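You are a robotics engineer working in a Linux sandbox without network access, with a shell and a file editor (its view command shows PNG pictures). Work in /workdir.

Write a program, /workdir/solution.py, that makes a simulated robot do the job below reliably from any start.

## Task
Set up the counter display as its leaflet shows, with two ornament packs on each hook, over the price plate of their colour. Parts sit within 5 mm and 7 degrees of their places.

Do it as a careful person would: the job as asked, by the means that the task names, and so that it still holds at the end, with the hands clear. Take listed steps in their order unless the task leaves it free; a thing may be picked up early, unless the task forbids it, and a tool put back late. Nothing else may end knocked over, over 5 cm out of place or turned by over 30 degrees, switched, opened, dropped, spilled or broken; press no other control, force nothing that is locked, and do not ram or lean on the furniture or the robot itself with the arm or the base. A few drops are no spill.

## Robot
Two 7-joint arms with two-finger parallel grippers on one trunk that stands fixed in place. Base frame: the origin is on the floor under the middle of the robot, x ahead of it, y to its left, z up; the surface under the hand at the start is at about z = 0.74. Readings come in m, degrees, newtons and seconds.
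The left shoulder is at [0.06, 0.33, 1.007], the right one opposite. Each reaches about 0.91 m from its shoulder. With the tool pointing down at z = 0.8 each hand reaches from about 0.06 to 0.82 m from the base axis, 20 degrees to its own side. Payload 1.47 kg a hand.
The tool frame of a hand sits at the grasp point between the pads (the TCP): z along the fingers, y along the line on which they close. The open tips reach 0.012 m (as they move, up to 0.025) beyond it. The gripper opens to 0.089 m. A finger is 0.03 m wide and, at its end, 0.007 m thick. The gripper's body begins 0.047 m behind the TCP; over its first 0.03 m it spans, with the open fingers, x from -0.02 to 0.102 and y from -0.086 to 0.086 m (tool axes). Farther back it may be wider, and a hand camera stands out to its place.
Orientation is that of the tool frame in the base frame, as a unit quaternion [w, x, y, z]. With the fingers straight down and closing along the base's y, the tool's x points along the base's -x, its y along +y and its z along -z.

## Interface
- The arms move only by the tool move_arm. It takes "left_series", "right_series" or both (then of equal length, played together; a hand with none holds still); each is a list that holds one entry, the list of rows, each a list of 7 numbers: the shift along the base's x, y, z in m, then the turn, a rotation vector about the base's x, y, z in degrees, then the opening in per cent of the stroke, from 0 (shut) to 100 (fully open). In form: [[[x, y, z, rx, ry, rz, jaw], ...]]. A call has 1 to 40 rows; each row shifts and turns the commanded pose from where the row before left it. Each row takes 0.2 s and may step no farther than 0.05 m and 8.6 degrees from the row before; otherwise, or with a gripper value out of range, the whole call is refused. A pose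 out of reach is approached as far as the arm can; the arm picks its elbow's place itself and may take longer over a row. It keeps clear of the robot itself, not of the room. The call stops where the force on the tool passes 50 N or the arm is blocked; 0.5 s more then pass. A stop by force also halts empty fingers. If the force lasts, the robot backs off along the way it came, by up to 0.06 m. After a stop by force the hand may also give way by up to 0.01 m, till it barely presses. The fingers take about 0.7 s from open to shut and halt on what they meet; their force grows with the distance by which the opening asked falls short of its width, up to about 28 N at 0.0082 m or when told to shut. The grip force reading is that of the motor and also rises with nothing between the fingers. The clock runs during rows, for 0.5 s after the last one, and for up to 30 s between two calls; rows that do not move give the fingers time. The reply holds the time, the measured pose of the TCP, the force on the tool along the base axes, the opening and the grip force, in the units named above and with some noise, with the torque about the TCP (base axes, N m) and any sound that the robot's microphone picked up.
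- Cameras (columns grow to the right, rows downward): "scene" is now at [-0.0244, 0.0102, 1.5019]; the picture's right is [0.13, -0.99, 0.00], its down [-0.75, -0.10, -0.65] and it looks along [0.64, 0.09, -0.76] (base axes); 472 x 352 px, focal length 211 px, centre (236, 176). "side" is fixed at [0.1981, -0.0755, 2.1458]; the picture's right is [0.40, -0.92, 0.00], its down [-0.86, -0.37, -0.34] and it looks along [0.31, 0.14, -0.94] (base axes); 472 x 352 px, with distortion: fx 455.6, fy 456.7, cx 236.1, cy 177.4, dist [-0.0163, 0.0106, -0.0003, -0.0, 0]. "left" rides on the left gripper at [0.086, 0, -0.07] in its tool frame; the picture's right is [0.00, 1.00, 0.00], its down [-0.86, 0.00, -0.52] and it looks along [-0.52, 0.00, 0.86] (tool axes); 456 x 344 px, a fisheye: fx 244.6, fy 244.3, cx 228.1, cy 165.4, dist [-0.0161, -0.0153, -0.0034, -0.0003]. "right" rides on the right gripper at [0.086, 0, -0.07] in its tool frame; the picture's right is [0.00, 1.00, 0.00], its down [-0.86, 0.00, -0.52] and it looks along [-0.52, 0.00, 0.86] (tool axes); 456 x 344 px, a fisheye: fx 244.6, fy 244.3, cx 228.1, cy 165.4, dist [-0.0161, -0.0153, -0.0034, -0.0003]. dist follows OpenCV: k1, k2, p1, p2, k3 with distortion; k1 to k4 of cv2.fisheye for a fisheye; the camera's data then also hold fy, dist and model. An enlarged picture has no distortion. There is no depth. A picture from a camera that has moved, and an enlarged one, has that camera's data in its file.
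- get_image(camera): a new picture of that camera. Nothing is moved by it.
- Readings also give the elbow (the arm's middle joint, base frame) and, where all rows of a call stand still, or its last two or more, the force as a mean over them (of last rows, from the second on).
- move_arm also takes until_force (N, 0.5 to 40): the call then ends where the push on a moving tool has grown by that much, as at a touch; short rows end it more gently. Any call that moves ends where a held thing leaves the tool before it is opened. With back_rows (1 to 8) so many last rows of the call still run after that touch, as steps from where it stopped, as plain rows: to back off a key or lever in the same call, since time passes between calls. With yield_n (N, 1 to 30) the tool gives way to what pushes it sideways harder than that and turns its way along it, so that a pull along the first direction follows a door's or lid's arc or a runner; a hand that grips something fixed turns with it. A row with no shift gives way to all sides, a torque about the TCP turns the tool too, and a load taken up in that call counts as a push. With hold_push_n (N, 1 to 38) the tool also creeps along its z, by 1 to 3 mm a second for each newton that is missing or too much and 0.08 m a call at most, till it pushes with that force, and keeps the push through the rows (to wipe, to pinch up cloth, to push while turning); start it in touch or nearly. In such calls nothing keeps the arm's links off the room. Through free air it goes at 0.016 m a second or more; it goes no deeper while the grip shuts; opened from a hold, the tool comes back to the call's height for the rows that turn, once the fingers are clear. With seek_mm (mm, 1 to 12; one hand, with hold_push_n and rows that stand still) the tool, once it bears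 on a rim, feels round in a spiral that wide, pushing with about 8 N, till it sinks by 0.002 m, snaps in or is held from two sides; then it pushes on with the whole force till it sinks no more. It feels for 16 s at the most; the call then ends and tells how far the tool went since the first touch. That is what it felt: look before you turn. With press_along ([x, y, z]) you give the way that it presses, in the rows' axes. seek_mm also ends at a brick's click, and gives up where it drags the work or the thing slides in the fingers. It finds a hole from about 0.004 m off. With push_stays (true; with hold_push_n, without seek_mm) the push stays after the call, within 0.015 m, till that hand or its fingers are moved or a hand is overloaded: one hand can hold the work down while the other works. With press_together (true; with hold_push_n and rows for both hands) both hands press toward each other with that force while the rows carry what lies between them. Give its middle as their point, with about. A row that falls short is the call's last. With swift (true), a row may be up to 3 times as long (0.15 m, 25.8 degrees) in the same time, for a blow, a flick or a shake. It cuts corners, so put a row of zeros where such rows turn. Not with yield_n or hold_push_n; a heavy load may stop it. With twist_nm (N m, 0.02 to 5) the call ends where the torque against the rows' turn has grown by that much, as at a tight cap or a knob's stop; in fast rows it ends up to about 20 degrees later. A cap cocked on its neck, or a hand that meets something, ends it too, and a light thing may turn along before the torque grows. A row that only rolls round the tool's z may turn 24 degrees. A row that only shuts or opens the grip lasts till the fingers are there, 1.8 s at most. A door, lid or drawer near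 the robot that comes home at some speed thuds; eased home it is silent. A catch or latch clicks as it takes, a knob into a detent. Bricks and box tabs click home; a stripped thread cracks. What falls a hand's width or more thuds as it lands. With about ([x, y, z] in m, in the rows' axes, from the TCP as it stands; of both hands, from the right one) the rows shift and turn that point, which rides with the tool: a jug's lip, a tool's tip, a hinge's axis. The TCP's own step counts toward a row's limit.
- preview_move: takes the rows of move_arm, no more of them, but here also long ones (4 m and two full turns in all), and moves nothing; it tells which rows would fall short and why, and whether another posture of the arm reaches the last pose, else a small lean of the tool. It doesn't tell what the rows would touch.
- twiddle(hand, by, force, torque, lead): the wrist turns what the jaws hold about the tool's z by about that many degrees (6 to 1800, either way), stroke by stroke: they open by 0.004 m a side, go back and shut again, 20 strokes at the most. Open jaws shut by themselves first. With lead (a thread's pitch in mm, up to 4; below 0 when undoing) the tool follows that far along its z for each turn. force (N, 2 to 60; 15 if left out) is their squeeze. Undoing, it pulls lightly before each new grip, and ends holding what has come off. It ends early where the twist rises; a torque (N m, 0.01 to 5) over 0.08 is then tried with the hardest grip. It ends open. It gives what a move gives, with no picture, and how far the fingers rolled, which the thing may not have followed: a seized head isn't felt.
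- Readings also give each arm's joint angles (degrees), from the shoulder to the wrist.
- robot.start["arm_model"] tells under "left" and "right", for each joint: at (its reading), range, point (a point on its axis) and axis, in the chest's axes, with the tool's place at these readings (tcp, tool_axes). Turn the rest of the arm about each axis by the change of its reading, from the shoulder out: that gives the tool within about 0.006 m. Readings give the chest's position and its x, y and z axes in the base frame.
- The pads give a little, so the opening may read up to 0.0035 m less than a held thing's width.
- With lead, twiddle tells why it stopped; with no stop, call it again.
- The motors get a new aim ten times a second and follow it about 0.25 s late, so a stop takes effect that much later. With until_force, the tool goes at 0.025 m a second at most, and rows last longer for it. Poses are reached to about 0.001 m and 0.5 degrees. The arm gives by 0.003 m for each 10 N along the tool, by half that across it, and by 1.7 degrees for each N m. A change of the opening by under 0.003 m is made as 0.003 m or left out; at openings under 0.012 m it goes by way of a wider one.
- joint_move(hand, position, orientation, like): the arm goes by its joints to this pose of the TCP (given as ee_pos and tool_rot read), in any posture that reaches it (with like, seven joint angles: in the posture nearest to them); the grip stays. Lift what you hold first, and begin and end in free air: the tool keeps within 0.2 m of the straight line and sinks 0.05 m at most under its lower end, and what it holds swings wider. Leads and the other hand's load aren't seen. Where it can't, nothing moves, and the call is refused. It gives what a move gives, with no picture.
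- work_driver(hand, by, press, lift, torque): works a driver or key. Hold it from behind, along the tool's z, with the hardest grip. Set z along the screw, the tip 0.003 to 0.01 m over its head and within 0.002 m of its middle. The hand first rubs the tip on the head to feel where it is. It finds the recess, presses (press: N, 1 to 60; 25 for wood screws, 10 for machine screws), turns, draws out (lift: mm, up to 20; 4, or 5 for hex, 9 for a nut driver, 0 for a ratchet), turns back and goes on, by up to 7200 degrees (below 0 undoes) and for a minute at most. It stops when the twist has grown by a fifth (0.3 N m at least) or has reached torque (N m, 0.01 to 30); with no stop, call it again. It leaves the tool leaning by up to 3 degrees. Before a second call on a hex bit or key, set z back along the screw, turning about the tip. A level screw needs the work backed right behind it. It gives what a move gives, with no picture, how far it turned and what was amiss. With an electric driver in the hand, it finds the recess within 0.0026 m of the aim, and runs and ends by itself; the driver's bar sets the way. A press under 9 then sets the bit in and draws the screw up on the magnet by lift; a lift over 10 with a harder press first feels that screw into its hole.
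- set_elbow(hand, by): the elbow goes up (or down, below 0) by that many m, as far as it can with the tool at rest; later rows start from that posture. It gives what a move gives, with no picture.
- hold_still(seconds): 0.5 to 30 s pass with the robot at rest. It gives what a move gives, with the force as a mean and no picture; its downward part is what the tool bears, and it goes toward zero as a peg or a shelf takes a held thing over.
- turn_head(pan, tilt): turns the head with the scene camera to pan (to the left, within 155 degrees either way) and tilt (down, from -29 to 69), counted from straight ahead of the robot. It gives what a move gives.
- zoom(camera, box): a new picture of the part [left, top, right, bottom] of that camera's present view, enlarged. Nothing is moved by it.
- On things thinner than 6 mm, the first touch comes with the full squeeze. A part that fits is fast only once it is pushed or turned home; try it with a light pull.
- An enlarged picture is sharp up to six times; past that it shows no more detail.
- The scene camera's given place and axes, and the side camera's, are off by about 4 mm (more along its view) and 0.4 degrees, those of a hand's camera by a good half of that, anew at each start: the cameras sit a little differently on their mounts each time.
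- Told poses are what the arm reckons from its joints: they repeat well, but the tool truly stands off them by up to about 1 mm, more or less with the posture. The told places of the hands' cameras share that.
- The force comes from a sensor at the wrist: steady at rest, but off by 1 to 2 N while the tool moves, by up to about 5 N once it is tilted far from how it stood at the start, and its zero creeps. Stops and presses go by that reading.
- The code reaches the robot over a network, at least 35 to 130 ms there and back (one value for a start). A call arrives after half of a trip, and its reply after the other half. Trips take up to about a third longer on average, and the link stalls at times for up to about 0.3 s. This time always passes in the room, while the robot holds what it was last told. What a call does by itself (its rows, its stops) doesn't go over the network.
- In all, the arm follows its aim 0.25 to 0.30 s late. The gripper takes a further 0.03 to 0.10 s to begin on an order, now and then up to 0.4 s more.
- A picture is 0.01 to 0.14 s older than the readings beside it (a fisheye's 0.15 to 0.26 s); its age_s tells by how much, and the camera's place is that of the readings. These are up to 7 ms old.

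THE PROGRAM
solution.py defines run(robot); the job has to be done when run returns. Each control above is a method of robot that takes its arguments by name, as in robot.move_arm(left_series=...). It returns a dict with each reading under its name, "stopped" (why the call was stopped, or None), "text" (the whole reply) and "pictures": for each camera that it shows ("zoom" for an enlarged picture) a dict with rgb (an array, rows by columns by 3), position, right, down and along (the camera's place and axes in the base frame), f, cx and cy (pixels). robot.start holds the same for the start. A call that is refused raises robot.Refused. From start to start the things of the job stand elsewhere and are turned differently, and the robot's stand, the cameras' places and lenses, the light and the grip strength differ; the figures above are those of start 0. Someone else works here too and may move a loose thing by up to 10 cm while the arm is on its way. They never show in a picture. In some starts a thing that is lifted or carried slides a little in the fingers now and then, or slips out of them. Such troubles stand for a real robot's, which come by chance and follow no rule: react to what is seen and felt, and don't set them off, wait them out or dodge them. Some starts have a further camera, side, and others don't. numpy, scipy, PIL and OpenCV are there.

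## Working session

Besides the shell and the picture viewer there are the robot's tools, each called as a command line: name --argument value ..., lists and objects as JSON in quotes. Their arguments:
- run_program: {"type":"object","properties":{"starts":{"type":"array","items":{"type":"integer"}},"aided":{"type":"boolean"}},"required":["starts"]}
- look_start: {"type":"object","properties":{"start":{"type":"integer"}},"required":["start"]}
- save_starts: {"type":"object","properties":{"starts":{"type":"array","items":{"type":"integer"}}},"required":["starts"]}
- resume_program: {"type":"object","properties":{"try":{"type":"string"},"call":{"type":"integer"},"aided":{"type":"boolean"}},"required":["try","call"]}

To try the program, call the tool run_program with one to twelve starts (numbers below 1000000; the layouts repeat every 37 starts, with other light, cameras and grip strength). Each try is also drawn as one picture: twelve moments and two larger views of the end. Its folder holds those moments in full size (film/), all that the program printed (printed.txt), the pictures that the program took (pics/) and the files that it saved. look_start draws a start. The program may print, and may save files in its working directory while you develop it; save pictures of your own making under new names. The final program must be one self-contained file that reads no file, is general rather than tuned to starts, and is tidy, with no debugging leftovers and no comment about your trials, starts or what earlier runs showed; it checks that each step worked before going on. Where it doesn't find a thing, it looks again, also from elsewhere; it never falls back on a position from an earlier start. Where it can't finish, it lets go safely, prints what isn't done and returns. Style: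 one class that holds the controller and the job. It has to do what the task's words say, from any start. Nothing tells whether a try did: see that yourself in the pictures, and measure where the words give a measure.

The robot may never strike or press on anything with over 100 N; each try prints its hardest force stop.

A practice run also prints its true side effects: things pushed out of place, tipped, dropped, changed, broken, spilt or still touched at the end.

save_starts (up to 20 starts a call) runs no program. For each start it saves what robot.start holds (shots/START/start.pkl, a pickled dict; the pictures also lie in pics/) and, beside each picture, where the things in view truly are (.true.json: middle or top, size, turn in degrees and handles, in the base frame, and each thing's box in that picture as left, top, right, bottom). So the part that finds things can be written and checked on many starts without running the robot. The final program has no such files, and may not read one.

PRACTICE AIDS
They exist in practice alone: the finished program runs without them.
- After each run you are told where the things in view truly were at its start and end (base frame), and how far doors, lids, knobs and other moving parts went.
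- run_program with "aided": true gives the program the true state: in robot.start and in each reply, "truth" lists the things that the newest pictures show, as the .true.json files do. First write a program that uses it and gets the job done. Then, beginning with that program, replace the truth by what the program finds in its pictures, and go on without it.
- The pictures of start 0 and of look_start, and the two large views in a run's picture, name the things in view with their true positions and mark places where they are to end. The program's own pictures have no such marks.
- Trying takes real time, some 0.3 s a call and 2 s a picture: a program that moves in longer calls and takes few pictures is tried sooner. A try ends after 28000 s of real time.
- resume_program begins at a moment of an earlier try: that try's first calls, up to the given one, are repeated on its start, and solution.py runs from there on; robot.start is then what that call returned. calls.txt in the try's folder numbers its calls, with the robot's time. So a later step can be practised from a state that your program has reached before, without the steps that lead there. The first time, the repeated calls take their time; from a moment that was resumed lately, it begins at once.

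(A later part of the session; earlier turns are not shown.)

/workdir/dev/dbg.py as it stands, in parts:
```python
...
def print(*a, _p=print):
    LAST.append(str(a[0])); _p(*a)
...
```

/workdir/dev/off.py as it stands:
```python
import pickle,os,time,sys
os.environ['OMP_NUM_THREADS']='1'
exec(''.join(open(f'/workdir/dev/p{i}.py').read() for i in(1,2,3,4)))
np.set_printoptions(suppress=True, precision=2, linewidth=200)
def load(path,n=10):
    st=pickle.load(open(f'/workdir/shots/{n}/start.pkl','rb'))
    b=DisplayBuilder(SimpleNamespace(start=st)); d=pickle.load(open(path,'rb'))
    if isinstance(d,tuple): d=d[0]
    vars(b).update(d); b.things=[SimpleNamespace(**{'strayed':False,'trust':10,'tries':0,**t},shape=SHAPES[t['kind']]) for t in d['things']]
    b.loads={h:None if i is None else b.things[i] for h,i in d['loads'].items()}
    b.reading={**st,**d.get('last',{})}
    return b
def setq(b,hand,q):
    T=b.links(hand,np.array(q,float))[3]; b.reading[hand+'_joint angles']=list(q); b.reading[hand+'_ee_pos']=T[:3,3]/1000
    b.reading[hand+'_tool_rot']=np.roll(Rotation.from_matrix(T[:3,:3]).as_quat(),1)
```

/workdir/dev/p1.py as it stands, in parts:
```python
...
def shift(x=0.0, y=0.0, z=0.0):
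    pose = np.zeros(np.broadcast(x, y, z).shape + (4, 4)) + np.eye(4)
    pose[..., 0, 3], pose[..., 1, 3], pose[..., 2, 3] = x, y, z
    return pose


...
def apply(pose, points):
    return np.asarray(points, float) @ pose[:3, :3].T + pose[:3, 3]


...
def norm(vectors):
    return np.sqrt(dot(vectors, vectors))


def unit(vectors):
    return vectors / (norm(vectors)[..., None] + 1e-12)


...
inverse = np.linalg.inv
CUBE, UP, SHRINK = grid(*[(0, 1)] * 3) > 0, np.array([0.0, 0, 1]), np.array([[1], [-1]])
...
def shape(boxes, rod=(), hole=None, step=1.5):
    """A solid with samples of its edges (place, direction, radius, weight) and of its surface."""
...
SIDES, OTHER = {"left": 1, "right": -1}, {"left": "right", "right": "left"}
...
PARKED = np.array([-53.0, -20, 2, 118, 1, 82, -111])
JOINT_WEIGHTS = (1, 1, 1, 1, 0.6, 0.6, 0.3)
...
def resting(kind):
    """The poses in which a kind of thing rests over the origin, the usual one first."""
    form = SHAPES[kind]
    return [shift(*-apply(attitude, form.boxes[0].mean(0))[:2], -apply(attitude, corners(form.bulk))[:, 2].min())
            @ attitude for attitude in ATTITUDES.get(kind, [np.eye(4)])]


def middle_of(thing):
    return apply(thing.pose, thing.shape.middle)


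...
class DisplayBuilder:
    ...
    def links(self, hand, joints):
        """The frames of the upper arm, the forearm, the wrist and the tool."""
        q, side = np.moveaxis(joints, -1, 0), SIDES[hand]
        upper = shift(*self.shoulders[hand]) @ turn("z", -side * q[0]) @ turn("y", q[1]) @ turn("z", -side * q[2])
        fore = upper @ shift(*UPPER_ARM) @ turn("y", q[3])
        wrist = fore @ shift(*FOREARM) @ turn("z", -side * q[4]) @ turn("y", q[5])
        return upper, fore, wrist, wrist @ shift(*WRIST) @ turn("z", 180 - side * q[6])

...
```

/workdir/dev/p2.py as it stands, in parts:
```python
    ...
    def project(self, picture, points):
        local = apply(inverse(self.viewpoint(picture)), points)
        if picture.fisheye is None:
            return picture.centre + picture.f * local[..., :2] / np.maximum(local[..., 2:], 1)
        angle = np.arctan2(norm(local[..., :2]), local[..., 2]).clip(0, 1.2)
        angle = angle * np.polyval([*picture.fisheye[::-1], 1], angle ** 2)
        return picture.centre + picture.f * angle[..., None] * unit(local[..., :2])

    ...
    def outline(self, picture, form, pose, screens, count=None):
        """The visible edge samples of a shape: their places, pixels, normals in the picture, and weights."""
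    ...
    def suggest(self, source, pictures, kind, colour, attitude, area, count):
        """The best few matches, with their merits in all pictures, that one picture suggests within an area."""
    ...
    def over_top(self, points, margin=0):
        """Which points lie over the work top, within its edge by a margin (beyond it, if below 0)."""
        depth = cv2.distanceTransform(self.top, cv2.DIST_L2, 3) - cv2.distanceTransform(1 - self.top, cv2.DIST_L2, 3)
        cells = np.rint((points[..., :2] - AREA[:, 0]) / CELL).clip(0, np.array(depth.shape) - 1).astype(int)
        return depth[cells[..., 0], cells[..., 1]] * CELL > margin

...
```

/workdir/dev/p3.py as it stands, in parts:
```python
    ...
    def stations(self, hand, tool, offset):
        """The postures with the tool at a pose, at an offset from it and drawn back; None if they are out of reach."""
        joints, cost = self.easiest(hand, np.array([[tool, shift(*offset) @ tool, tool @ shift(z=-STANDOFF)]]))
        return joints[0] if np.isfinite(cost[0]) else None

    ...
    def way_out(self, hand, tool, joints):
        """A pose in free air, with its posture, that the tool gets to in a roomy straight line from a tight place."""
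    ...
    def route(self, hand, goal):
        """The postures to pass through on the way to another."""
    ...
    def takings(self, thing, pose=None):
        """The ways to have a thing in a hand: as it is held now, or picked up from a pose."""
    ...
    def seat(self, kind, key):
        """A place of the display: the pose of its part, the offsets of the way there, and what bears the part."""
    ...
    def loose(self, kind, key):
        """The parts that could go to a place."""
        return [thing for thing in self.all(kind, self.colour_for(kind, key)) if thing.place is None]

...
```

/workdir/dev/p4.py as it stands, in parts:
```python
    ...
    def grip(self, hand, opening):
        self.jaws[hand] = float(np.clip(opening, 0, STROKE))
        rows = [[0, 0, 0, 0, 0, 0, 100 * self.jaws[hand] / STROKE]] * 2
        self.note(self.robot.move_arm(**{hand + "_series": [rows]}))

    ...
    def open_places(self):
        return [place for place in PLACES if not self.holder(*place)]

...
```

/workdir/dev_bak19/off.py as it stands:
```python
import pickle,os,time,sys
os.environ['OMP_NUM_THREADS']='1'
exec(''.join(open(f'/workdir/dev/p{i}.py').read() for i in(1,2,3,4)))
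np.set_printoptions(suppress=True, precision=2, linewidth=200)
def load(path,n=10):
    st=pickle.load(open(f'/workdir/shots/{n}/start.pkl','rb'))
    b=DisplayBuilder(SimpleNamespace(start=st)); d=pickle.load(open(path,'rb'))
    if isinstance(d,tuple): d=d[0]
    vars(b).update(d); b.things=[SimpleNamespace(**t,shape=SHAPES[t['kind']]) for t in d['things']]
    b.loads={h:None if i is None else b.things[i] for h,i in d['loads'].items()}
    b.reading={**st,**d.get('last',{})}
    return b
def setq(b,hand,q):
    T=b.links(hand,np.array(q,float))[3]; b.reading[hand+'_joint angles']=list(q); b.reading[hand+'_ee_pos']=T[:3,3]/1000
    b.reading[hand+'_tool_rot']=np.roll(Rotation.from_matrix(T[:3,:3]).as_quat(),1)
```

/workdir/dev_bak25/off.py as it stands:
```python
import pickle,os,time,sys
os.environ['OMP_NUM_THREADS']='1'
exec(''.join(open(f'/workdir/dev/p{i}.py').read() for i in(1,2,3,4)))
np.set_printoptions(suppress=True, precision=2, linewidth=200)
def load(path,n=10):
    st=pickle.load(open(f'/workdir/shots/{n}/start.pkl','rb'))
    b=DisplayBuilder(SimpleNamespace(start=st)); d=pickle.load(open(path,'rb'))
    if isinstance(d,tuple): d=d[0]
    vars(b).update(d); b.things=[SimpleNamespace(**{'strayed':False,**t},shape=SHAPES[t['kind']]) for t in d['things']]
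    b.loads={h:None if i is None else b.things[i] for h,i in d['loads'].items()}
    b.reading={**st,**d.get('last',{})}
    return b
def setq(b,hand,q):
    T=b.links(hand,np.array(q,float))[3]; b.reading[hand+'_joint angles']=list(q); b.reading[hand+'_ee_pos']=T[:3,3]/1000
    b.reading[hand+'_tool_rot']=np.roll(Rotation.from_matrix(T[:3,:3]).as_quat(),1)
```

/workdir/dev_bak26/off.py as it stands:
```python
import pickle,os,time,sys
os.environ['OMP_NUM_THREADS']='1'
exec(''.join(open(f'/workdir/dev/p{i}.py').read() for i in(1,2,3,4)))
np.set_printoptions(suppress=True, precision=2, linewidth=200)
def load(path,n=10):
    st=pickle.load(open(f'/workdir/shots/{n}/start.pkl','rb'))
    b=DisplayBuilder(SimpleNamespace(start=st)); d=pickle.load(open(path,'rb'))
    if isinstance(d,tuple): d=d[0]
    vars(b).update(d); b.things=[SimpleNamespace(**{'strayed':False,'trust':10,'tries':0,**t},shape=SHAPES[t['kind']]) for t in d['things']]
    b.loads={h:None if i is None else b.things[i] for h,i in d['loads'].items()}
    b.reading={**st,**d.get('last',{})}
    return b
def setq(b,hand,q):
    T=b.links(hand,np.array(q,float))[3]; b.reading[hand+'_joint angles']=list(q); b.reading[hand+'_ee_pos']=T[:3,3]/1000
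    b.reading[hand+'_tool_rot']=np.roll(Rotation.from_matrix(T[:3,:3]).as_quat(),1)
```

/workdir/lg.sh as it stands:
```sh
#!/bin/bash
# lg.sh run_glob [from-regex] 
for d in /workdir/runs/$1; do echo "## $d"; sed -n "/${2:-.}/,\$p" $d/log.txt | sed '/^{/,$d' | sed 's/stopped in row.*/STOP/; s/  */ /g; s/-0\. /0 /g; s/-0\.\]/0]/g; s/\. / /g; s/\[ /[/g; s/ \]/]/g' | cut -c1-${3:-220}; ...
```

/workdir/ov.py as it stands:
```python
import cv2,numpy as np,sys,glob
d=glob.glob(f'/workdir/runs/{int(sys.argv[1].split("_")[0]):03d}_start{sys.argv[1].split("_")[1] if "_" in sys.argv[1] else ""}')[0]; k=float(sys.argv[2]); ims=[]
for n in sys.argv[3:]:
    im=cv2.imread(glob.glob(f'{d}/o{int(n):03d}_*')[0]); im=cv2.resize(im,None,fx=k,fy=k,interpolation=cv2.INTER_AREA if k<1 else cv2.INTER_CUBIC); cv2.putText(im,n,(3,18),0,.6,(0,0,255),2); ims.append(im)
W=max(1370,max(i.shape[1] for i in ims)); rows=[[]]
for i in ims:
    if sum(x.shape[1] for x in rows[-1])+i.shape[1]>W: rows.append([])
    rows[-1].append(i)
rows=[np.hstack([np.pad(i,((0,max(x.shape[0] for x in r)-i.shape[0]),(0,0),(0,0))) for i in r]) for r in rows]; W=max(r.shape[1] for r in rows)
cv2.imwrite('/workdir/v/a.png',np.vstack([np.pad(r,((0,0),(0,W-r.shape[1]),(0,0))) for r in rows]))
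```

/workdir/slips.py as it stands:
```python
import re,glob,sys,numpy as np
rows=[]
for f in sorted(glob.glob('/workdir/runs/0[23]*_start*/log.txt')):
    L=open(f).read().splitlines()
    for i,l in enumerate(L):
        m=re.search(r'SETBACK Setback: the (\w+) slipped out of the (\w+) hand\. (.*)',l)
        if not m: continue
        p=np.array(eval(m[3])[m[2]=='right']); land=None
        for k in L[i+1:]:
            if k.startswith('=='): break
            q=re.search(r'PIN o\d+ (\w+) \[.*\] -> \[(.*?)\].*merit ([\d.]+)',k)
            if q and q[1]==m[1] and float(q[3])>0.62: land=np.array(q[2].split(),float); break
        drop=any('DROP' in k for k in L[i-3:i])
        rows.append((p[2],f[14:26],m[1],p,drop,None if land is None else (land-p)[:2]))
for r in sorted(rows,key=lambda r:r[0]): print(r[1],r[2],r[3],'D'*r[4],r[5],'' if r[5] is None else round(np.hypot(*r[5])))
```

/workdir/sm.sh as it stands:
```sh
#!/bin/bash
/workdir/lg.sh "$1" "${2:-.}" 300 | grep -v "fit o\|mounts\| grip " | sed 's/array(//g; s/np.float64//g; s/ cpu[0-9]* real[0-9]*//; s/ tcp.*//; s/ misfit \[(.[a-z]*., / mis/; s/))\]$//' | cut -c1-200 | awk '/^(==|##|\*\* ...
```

```bash
cd /workdir; ./sm.sh "028_start136" | sed -n '6,16p' | cut -c1-620; echo; for s in 138 139; do ./sm.sh "028_start$s" | grep -B1 -A1 "SETBACK" | cut -c1-420; echo; done; python3 slips.py | grep "^028"; grep -h "carry" runs/028*/log.txt | awk '{print $4}' | sort -n | tail -12 | tr '\n' ' '
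```

```text
== #186 t316 hook blue | pick right hook [459 187 740.] w 12.5 tilt 30 cost 4.0 | carry 2 top 957 edge
** #199 SETBACK Setback: the hook slipped out of the right hand [[300.0, 618.0, 1082.0], [493.0, 189.0, 895.0]] | shares ba 0.82/0.76 up 0.91/0.50 up 0.87/0.52 ba 0.91/0.63 | mis0.7, 0.4), ('up', 0.1, 0.6), ('ba', 0.5, 2.6)] True |search o21 missing [('hook', 'dark')] weak [] | PIN o23 hook [975 235 748.] -> [963 213 752.] up [0.34 -0.77 -0.54] merit 0.40 cpu 15 | PIN o24 hook [377 163 753.] -> [387 146 736.] up [-0.98 0.07 -0.19] merit 0.31 cpu 16 | PIN o25 hook [377 130 753.] -> [388 111 739.] up [-1 -0.03 0.07] merit 0.31 cpu 15 | PIN o26 hook [581 77 755.] -> [591 81 741.] up [-0.58 0.81 0.01] merit 0.66 cpu 
== #327 t671 hook blue | pick left hook [644 402 740.] w 12.5 tilt 15 cost 4.1 | carry 3 top 956  | REFUSED joint_move it found no way there; nothing moved | from l [6 44 5 54 -8 82 -15.] to [16 48 -1 47 16 85 85.] [696 87 977.] | #354 stop1.5 2.1  | mis1.2, 0.9)] True
== #359 t746 hook red | aside hook [500 150.] up [0 0 1.] | pick left hook [790 257 740.] w 12.5 tilt 15 cost 7.5 | carry 2 top 827  | #380 stop2.5 5.6 
== #385 t800 hook red | pick left hook [501 149 740.] w 12.5 tilt 15 cost 4.1 | carry 3 top 955  | #413 stop1.5 2.2  | mis0.7, 1.3)] True
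== #418 t866 hook green
** #418 SETBACK Setback: no hook is found [[675.0, 31.0, 988.0], [529.0, -1.0, 944.0]] | shares ba 0.82/0.76 up 0.90/0.50 up 0.85/0.52 ba 0.93/0.54 ho 0.81/0.65 ho 0.86/0.64 | mis0.7, 0.4), ('up', 0.1, 0.6), ('ba', 0.6, 2.6), ('ho', 0.8, 2.4), ('ho', 1.0, 2.6)] True |search o40 missing [('hook', 'dark')] weak [] | PIN o42 hook [723 149 755.] -> [726 133 745.] up [0.03 -1 -0.05] merit 0.47 cpu 20 | PIN o43 hook [394 59 748.] -> [415 45 734.] up [-0.08 -0.34 0.94] merit 0.04 cpu 16 | PIN o44 hook [352 215 753.] -> [331 227 770.] up [-0.86 0.32 0.39] merit 0.20 cpu 14 | PIN o45 hook [377 92 753.] -> [386 101 739.] u
== #558 t1220 hook green
** #558 SETBACK Setback: no hook is found [[300.0, 618.0, 1082.0], [519.0, -120.0, 882.0]] | shares ba 0.81/0.76 up 0.90/0.50 up 0.84/0.52 ba 0.93/0.54 ho 0.81/0.65 ho 0.86/0.64 | mis0.8, 0.4), ('up', 0.1, 0.6), ('ba', 0.6, 2.6), ('ho', 0.9, 2.5), ('ho', 1.0, 2.5)] True |search o48 missing [('hook', 'dark')] weak [] | PIN o50 hook [641 291 762.] -> [641 285 740.] up [0 -0.99 0.11] merit 0.00 cpu 20 | PIN o51 hook [374 611 755.] -> [386 607 741.] up [-0.86 -0.06 0.5] merit 0.36 cpu 17 | PIN o52 hook [810 191 748.] -> [810 186 740.] up [-0.57 -0.82 0.07] merit 0.36 cpu 14 | PIN o53 hook [352 258 753.] -> [388 241 7
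== #724 t1656 hook green
** #724 SETBACK Setback: no hook is found [[775.0, 273.0, 991.0], [300.0, -619.0, 1082.0]] | shares ba 0.82/0.76 up 0.90/0.50 up 0.84/0.52 ba 0.92/0.54 ho 0.83/0.65 ho 0.85/0.64 | mis0.7, 0.4), ('up', 0.1, 0.7), ('ba', 0.5, 2.6), ('ho', 0.8, 2.4), ('ho', 1.0, 2.5)] True |search o58 missing [('hook', 'dark')] weak [] | PIN o60 hook [891 5 755.] -> [895 1 757.] up [0.54 0.75 -0.38] merit 0.74 cpu 19

== #226 t393 hook red | pick right hook [414 30 740.] w 12.5 tilt 0 cost 3.1
** #238 SETBACK Setback: the right hand missed the hook [[299.0, 619.0, 1083.0], [413.0, 30.0, 842.0]] | shares ba 0.90/0.69 up 0.89/0.52 up 0.96/0.51 ba 0.88/0.60 ho 0.92/0.66 | mis0.8, 0.3), ('up', 0.7, 0.1), ('ba', 1.3, 3.1), ('ho', 1.0, 1.8)] True |search o25 missing [('hook', 'dark')] weak [] | PIN o27 hook [450 103 755.] -> [450 103 754.] up [-0.02 0 1] merit 0.81 cpu 20
== #267 t469 hook red | pick right hook [450 103 740.] w 12.5 tilt 0 cost 3.8 | carry 2 top 956 edge | #296 stop1.5 2.6  | mis0.7, 0.9)] True
--
== #676 t1237 pack ('green', 1) | pick right pack [733 -49 740.] w 44 tilt 15 cost 3.6 | carry 4 top 879 
** #691 SETBACK Setback: the pack slipped out of the right hand [[300.0, 618.0, 1082.0], [629.0, -301.0, 871.0]] | shares ba 0.85/0.59 up 0.90/0.49 up 0.93/0.48 ba 0.83/0.53 ho 0.90/0.55 ho 0.93/0.57 ho 0.91/0.60 pl 0.95/0.55 pl 0.93/0.47 pl 0.91/0.55 pa 0.78/0.54 pa 0.82/0.35 pa 0.87/0.70 pa 0.82/0.70 pa 0.94/0. | mis0.8, 0.4), ('up', 0.8, 0.5), ('ba', 1.2, 4.8), ('ho', 1.3, 3.7), ('ho', 1.2, 3.7), ('ho', 1.3, 4.0),
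== #718 t1300 pack ('green', 1) | pick right pack [665 -323 740.] w 44 tilt 0 cost 2.9 | carry 3 top 869  | mis0.8, 0.5)] True

== #151 t242 bar 0 | pick right bar [455 -139 744.] w 6 tilt 15 cost 2.4 | carry 3 top 951  | #186 stop1.5 1.2  | mis4.2, 0.9)] True
** #191 SETBACK Setback: the bar sits askew [[460.0, -19.0, 994.0], [651.0, -85.0, 988.0]] | misfit [] True |search o20 missing [] weak []
== #208 t329 bar 0 | pick right bar [643 -63 883.] w 6 tilt 0 cost 1.7 | carry 2 top 956  | mis1.4, 1.5)] True

028_start143 plate [619. 259. 816.]  [  5. -20.] 21
028_start138 pack [ 629. -301.  871.]  [ 36. -22.] 42
028_start136 hook [493. 189. 895.]  [  98. -108.] 146
028_start141 hook [476. 113. 897.]  [ 21. -48.] 52
956 956 957 957 958 964 967 969 969 970 982 985 
```

```bash
cd /workdir; sed -n '192,203p' runs/028_start136/calls.txt; cat > dev/t_136.py <<'E'
exec(open('/workdir/dev/off.py').read())
b=load('/workdir/runs/028_start136/state0186.pkl'); b.visits=[]
for x in SIDES: setq(b,x,PARKED)
kind,key=b.open_places()[0]; pose,pth,_=b.seat(kind,key)
for p in b.loose(kind,key):
    o=b.plan(b.takings(p),pose,pth); print(np.round(middle_of(p)),o.cost,getattr(o,'hand',0))
plan=min((b.plan(b.takings(p),pose,pth) for p in b.loose(kind,key)),key=lambda o:o.cost)
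h,t,frame=plan.hand,plan.thing,plan.frame; tool=t.pose@frame; up=shift(z=30)@tool
q=b.stations(h,tool,30*UP)[1]; setq(b,h,q); b.reading[h+'_opening']=plan.width/1000
t.grip=inverse(frame); t.width=plan.width; b.loads[h]=t
g,q=b.way_out(h,b.tool(h),q); setq(b,h,q)
tool=plan.target@frame; J=b.stations(h,tool,pth[0]); goal=b.way_out(h,*b.way_out(h,shift(*pth[0]+6*unit(pth[0]-pth[1]))@tool,J[1]))[1]
for k in range(3):
    r=b.route(h,goal)
    Q=np.vstack([np.linspace(a,c,2+int(norm((a-c)*JOINT_WEIGHTS)/12)) for a,c in zip(r,r[1:])]); s=b.links(h,Q)[3]@t.grip@np.r_[t.shape.middle,1]
    d=sum(b.over_top(s,m) for m in range(0,400,10))*10
    print(len(r)-1,' '.join('(%d,%d h%d d%d)'%(a[0],a[1],a[2]-740,e) for a,e in zip(s,d)))
E
python3 dev/t_136.py; python3 ov.py 28_136 0.5 21
```

```text
192 335.2 s joint_move
193 335.3 s zoom
194 335.4 s zoom
195 338.9 s move_arm
196 340.2 s move_arm
197 342.2 s move_arm
198 343.6 s move_arm
199 347.9 s joint_move
200 351.0 s joint_move
201 353.5 s joint_move
202 354.6 s turn_head
203 354.7 s get_image
[789. 256. 755.] inf 0
[643. 401. 755.] 4.3352298258632835 left
[459. 187. 755.] 3.98597106228466 right
2 (458,186 h53 d60) (479,192 h73 d80) (496,197 h94 d90) (507,202 h114 d110) (515,209 h135 d110) (515,209 h135 d110) (544,187 h142 d140) (577,165 h153 d170) (613,142 h169 d210) (652,117 h190 d240) (694,86 h216 d280)
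2 (458,186 h53 d60) (493,170 h79 d90) (523,155 h106 d120) (549,142 h135 d140) (572,131 h167 d160) (572,131 h167 d160) (599,122 h174 d190) (628,111 h184 d220) (660,100 h198 d250) (694,86 h216 d280)
2 (458,186 h53 d60) (496,166 h73 d90) (531,148 h96 d120) (565,132 h122 d160) (598,118 h153 d190) (631,104 h190 d220) (631,104 h190 d220) (662,95 h201 d250) (694,86 h216 d280)
```

View /workdir/v/a.png

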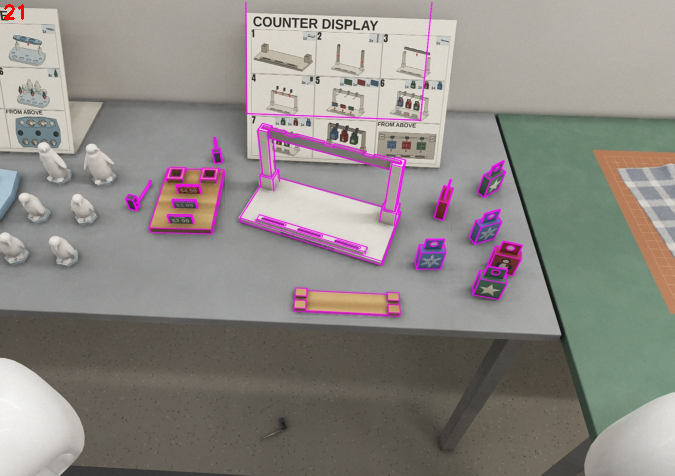

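```bash
cd /workdir; for d in runs/02[678]_start*; do echo -n "${d:5} "; grep -A1 "^   leaflet" $d/log.txt | tr -s ' ' | tr '\n' ' ' | sed 's/white None//g'; grep -m1 "fit o.* leaflet" $d/log.txt | cut -c1-28; done; python3 - <<'E'
import cv2,glob,numpy as np
ims=[]
for d in sorted(glob.glob('/workdir/runs/028_start*')):
    f=sorted(glob.glob(d+'/o*_search.jpg'))[1]; im=cv2.imread(f)[:430,330:1100]; im=cv2.resize(im,None,fx=.44,fy=.44,interpolation=cv2.INTER_AREA); cv2.putText(im,d[-3:],(3,18),0,.6,(0,0,255),2); ims.append(im)
cv2.imwrite('/workdir/v/a.png',np.vstack([np.hstack(ims[:4]),np.hstack(ims[4:])]))
E
```

```text
026_start1  leaflet  [939.6 108.4 868.9] -90.6  base  [707.1 69.1 763. ] -93.6 026_start13  leaflet  [777.4 -90.4 868.9] -90.9  base  [536.8 -90.8 763.3] -90.1   fit o4 leaflet 0.95/1.00 [
026_start19  leaflet  [864.1 -0.2 868.9] -88.2  base  [644. -11.5 763. ] 86.7   fit o4 leaflet 0.76/1.00 [
026_start21  leaflet  [895.3 53.7 868.9] -89.4  base  [628.7 25.1 762.8] 93.2   fit o4 leaflet 0.92/1.00 [
026_start3  leaflet  [909.8 50.7 868.9] -90.2  base  [676. 22.6 762.9] -87.6   fit o4 leaflet 0.71/0.93 [
026_start4  leaflet  [ 829. -104.3 868.9] -90.1  base  [592.6 -73.7 763.2] -89.9   fit o4 leaflet 0.97/1.00 [
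026_start7  leaflet  [ 785.6 -102.9 868.9] -90.7  base  [513.3 -86.8 763.2] -89.1   fit o4 leaflet 0.94/1.00 [
026_start9  leaflet  [896.2 151.1 868.9] -90.1  base  [626. 124.7 763.2] -92.9   fit o4 leaflet 0.92/1.00 [
027_start123  leaflet  [867.5 25.2 868.9] -92.2  base  [672. -21.7 762.6] -78.9   fit o4 leaflet 0.75/0.98 [
027_start126  leaflet  [1035.2 -32.1 868.9] -89.9  base  [642.8 -31. 762.5] -82.2   fit o4 leaflet 0.73/0.67 [
027_start127  leaflet  [892. 21. 868.9] -90.5  base  [641.9 12.2 762.8] -104.8   fit o4 leaflet 0.96/1.00 [
027_start128  leaflet  [864.6 180. 868.9] -87.7  base  [622.7 55.7 763. ] -101.1   fit o4 leaflet 0.91/1.00 [
027_start129  leaflet  [877.3 3.1 868.9] -90.4  base  [637.5 24.6 762.9] -90.0   fit o4 leaflet 0.96/1.00 [
027_start131  leaflet  [872.5 -20.4 868.9] -89.5  base  [675.9 -20. 763. ] -83.4   fit o4 leaflet 0.95/1.00 [
027_start133  leaflet  [935.7 16.6 868.9] -89.8  base  [684.8 21.7 763.1] -90.1   fit o4 leaflet 0.95/0.83 [
027_start134  leaflet  [896.5 21.9 868.9] -89.5  base  [658.7 65. 763. ] -101.0   fit o4 leaflet 0.97/1.00 [
028_start136  leaflet  [1032.9 5.5 868.9] -90.7  base  [632.9 24.5 763. ] -108.5   fit o4 leaflet 0.71/0.66 [
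028_start137  leaflet  [782.7 -90.3 868.9] -90.0  base  [530. -97.4 763.2] -88.8   fit o4 leaflet 0.96/1.00 [
028_start138  leaflet  [893.3 -88.2 868.9] -91.6  base  [602.1 -58.8 763.4] -95.9   fit o4 leaflet 0.95/1.00 [
028_start139  leaflet  [ 839.6 -146.1 868.9] -89.8  base  [608.9 -67.5 763. ] -84.9   fit o4 leaflet 0.94/1.00 [
028_start140  leaflet  [878.6 18.2 868.9] -92.9  base  [654.6 4.2 763.1] -85.9   fit o4 leaflet 0.96/1.00 [
028_start141  leaflet  [ 768.5 -102.3 868.9] -88.7  base  [575.1 -59.5 763.6] -94.7   fit o4 leaflet 0.96/1.00 [
028_start142  leaflet  [891.8 -30.8 868.9] -91.0  base  [636.1 10.5 763.1] -90.0   fit o4 leaflet 0.95/1.00 [
028_start143  leaflet  [887.2 35. 868.9] -90.3  base  [618.4 -5. 763.1] -85.9   fit o4 leaflet 0.93/1.00 [
```

View /workdir/v/a.png

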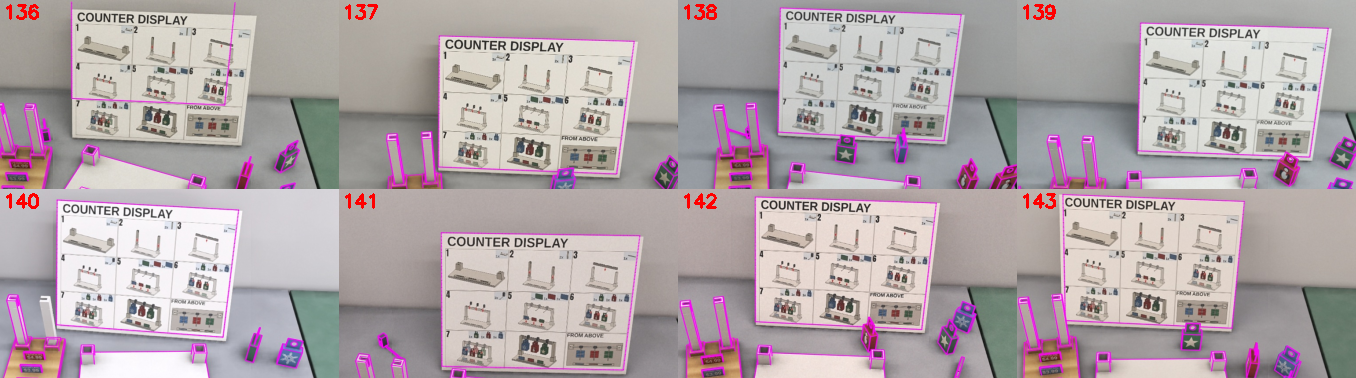

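```bash
cd /workdir; cat > dev/t_leaf.py <<'E'
exec(open('/workdir/dev/off.py').read())
import glob
ims=[]
for r in sys.argv[1:]:
    p=sorted(glob.glob(f'/workdir/runs/{r}/search*.pkl'))[0]; b=load(p); d=pickle.load(open(p,'rb'))
    s=[SimpleNamespace(**{**x,'image':x['image'].astype(np.float32),'maps':{}}) for x in d[1]][0]
    b.things=[]; t=time.time()
    c=b.suggest(s,[s],'leaflet','white',resting('leaflet')[0],lambda sp:sp[:,0]>450,7)
    print(r,[(round(float(m),2),round(float(t.seen),2),*np.round(middle_of(t)[:2]).astype(int).tolist()) for m,t in c],round(time.time()-t))
    im=s.image[...,::-1].astype('u1').copy()
    for u in b.outline(s,c[0][1].shape,c[0][1].pose,[])[1]: cv2.circle(im,tuple(u.astype(int)),1,(255,0,255),-1)
    ims.append(im[:420,400:1080])
while len(ims)%2: ims.append(ims[0]*0)
cv2.imwrite('/workdir/v/a.png',np.vstack([np.hstack(ims[i:i+2]) for i in range(0,min(4,len(ims)),2)]))
E
python3 dev/t_leaf.py 028_start136 027_start126 027_start123 026_start3
```

```text
028_start136 [(0.75, 0.66, 1035, 7), (0.73, 0.66, 1030, -52), (0.72, 1.0, 891, -13), (0.71, 1.0, 860, -19), (0.71, 1.0, 892, -25), (0.65, 0.67, 1041, -5), (0.5, 1.0, 884, -15)] 3
027_start126 [(0.77, 0.67, 1021, -38), (0.76, 1.0, 878, -58), (0.74, 1.0, 866, -55), (0.74, 1.0, 866, -55), (0.67, 0.67, 1024, -90), (0.63, 0.67, 1021, -50), (0.48, 0.69, 983, -41)] 2
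027_start123 [(0.85, 1.0, 863, 30), (0.76, 1.0, 865, 29), (0.7, 0.67, 1012, 7), (0.69, 1.0, 861, 16), (0.68, 0.67, 1018, 53), (0.62, 0.67, 1020, 42), (0.57, 1.0, 857, -115)] 3
026_start3 [(0.8, 0.87, 931, 65), (0.8, 0.92, 938, 66), (0.75, 0.93, 940, 55), (0.67, 1.0, 905, 60), (0.65, 0.72, 938, 63), (0.4, 0.65, 598, -7), (0.36, 0.93, 914, 68)] 2
```

View /workdir/v/a.png

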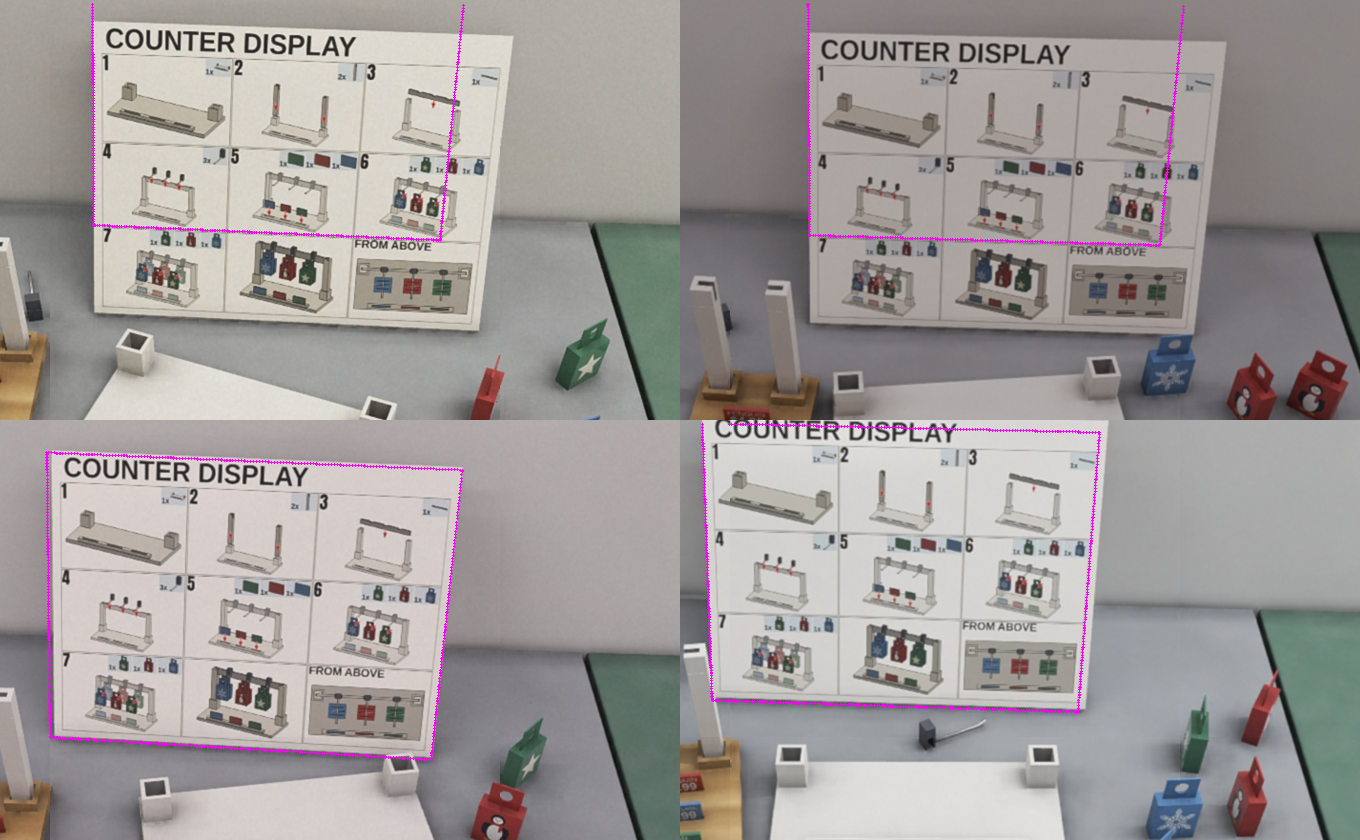

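```bash
cd /workdir; cat > dev/t_leaf2.py <<'E'
exec(open('/workdir/dev/off.py').read())
import glob
from scipy.optimize import least_squares
ims=[]
for r in sys.argv[1:]:
    p=sorted(glob.glob(f'/workdir/runs/{r}/search*.pkl'))[1]; b=load(p); d=pickle.load(open(p,'rb'))
    s=[SimpleNamespace(**{**x,'image':x['image'].astype(np.float32),'maps':{}}) for x in d[1]][0]
    L=b.things[0]; X,Z=np.meshgrid(np.arange(-250,250,1.),np.arange(330,-40,-1.))
    uv=b.project(s,apply(L.pose,np.stack([X,0*X,Z],-1))).astype(np.float32)-.5
    im=cv2.remap(s.image,uv,None,cv2.INTER_LINEAR)[...,::-1].astype('u1').copy()
    for x in(40,460): im[::6,x]=(255,0,255)
    for z in(33,330): im[z,::6]=(255,0,255)
    ims.append(cv2.resize(im,None,fx=.9,fy=.9))
cv2.imwrite('/workdir/v/a.png',np.vstack([np.hstack(ims[:3]),np.hstack(ims[3:])]))
E
python3 dev/t_leaf2.py 028_start137 028_start139 028_start141 028_start143 027_start128 027_start123
```

```text
(no output)
```

View /workdir/v/a.png

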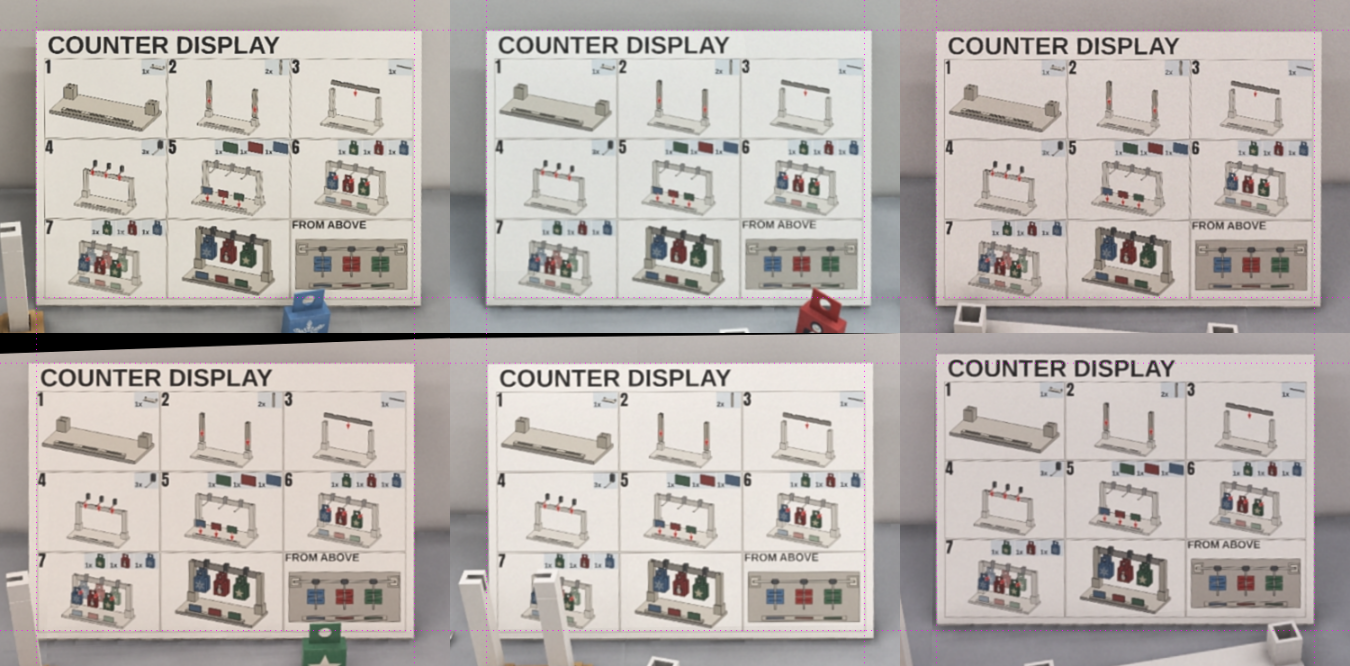

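```bash
cd /workdir; ls; ls dev | head -80; wc -l dev/p?.py solution.py
```

```text
__pycache__
dev
dev_bak19
dev_bak25
dev_bak26
lg.sh
mont.py
ov.py
pics
runs
shots
show.py
slips.py
sm.sh
solution.py
start0
summ.py
surv
v
arm_model.pkl
base_lib.py
carry_a.pkl
carry_b.pkl
chk.py
crop.py
dbg.py
dimfit.py
drop.txt
e1.py
e2.py
e3.py
e4.py
e5.py
e6.py
e7.py
ed.py
ex1.py
ex2.py
f1.pkl
f2.pkl
f3.pkl
f_a.txt
f_b.txt
feas.py
fit1.py
fit2.py
fit3.py
hb.py
kin.py
mk.py
mkdrop.py
mkw.py
mos.py
np_.py
off.py
old
p1.py
p2.py
p3.py
p4.py
pinned.pkl
t1.py
t2.py
t_136.py
t_att.py
t_bar.py
t_bar2.py
t_c2.py
t_carry.py
t_cmk.py
t_drag.py
t_leaf.py
t_leaf2.py
t_lie.py
t_or.py
t_or2.py
t_or3.py
t_or4.py
t_pin.py
t_red.py
t_red2.py
t_red3.py
t_route.py
t_way.py
tv.py
tvall.sh
x1.py
   360 dev/p1.py
   555 dev/p2.py
   455 dev/p3.py
   663 dev/p4.py
  2216 solution.py
  4249 total
```

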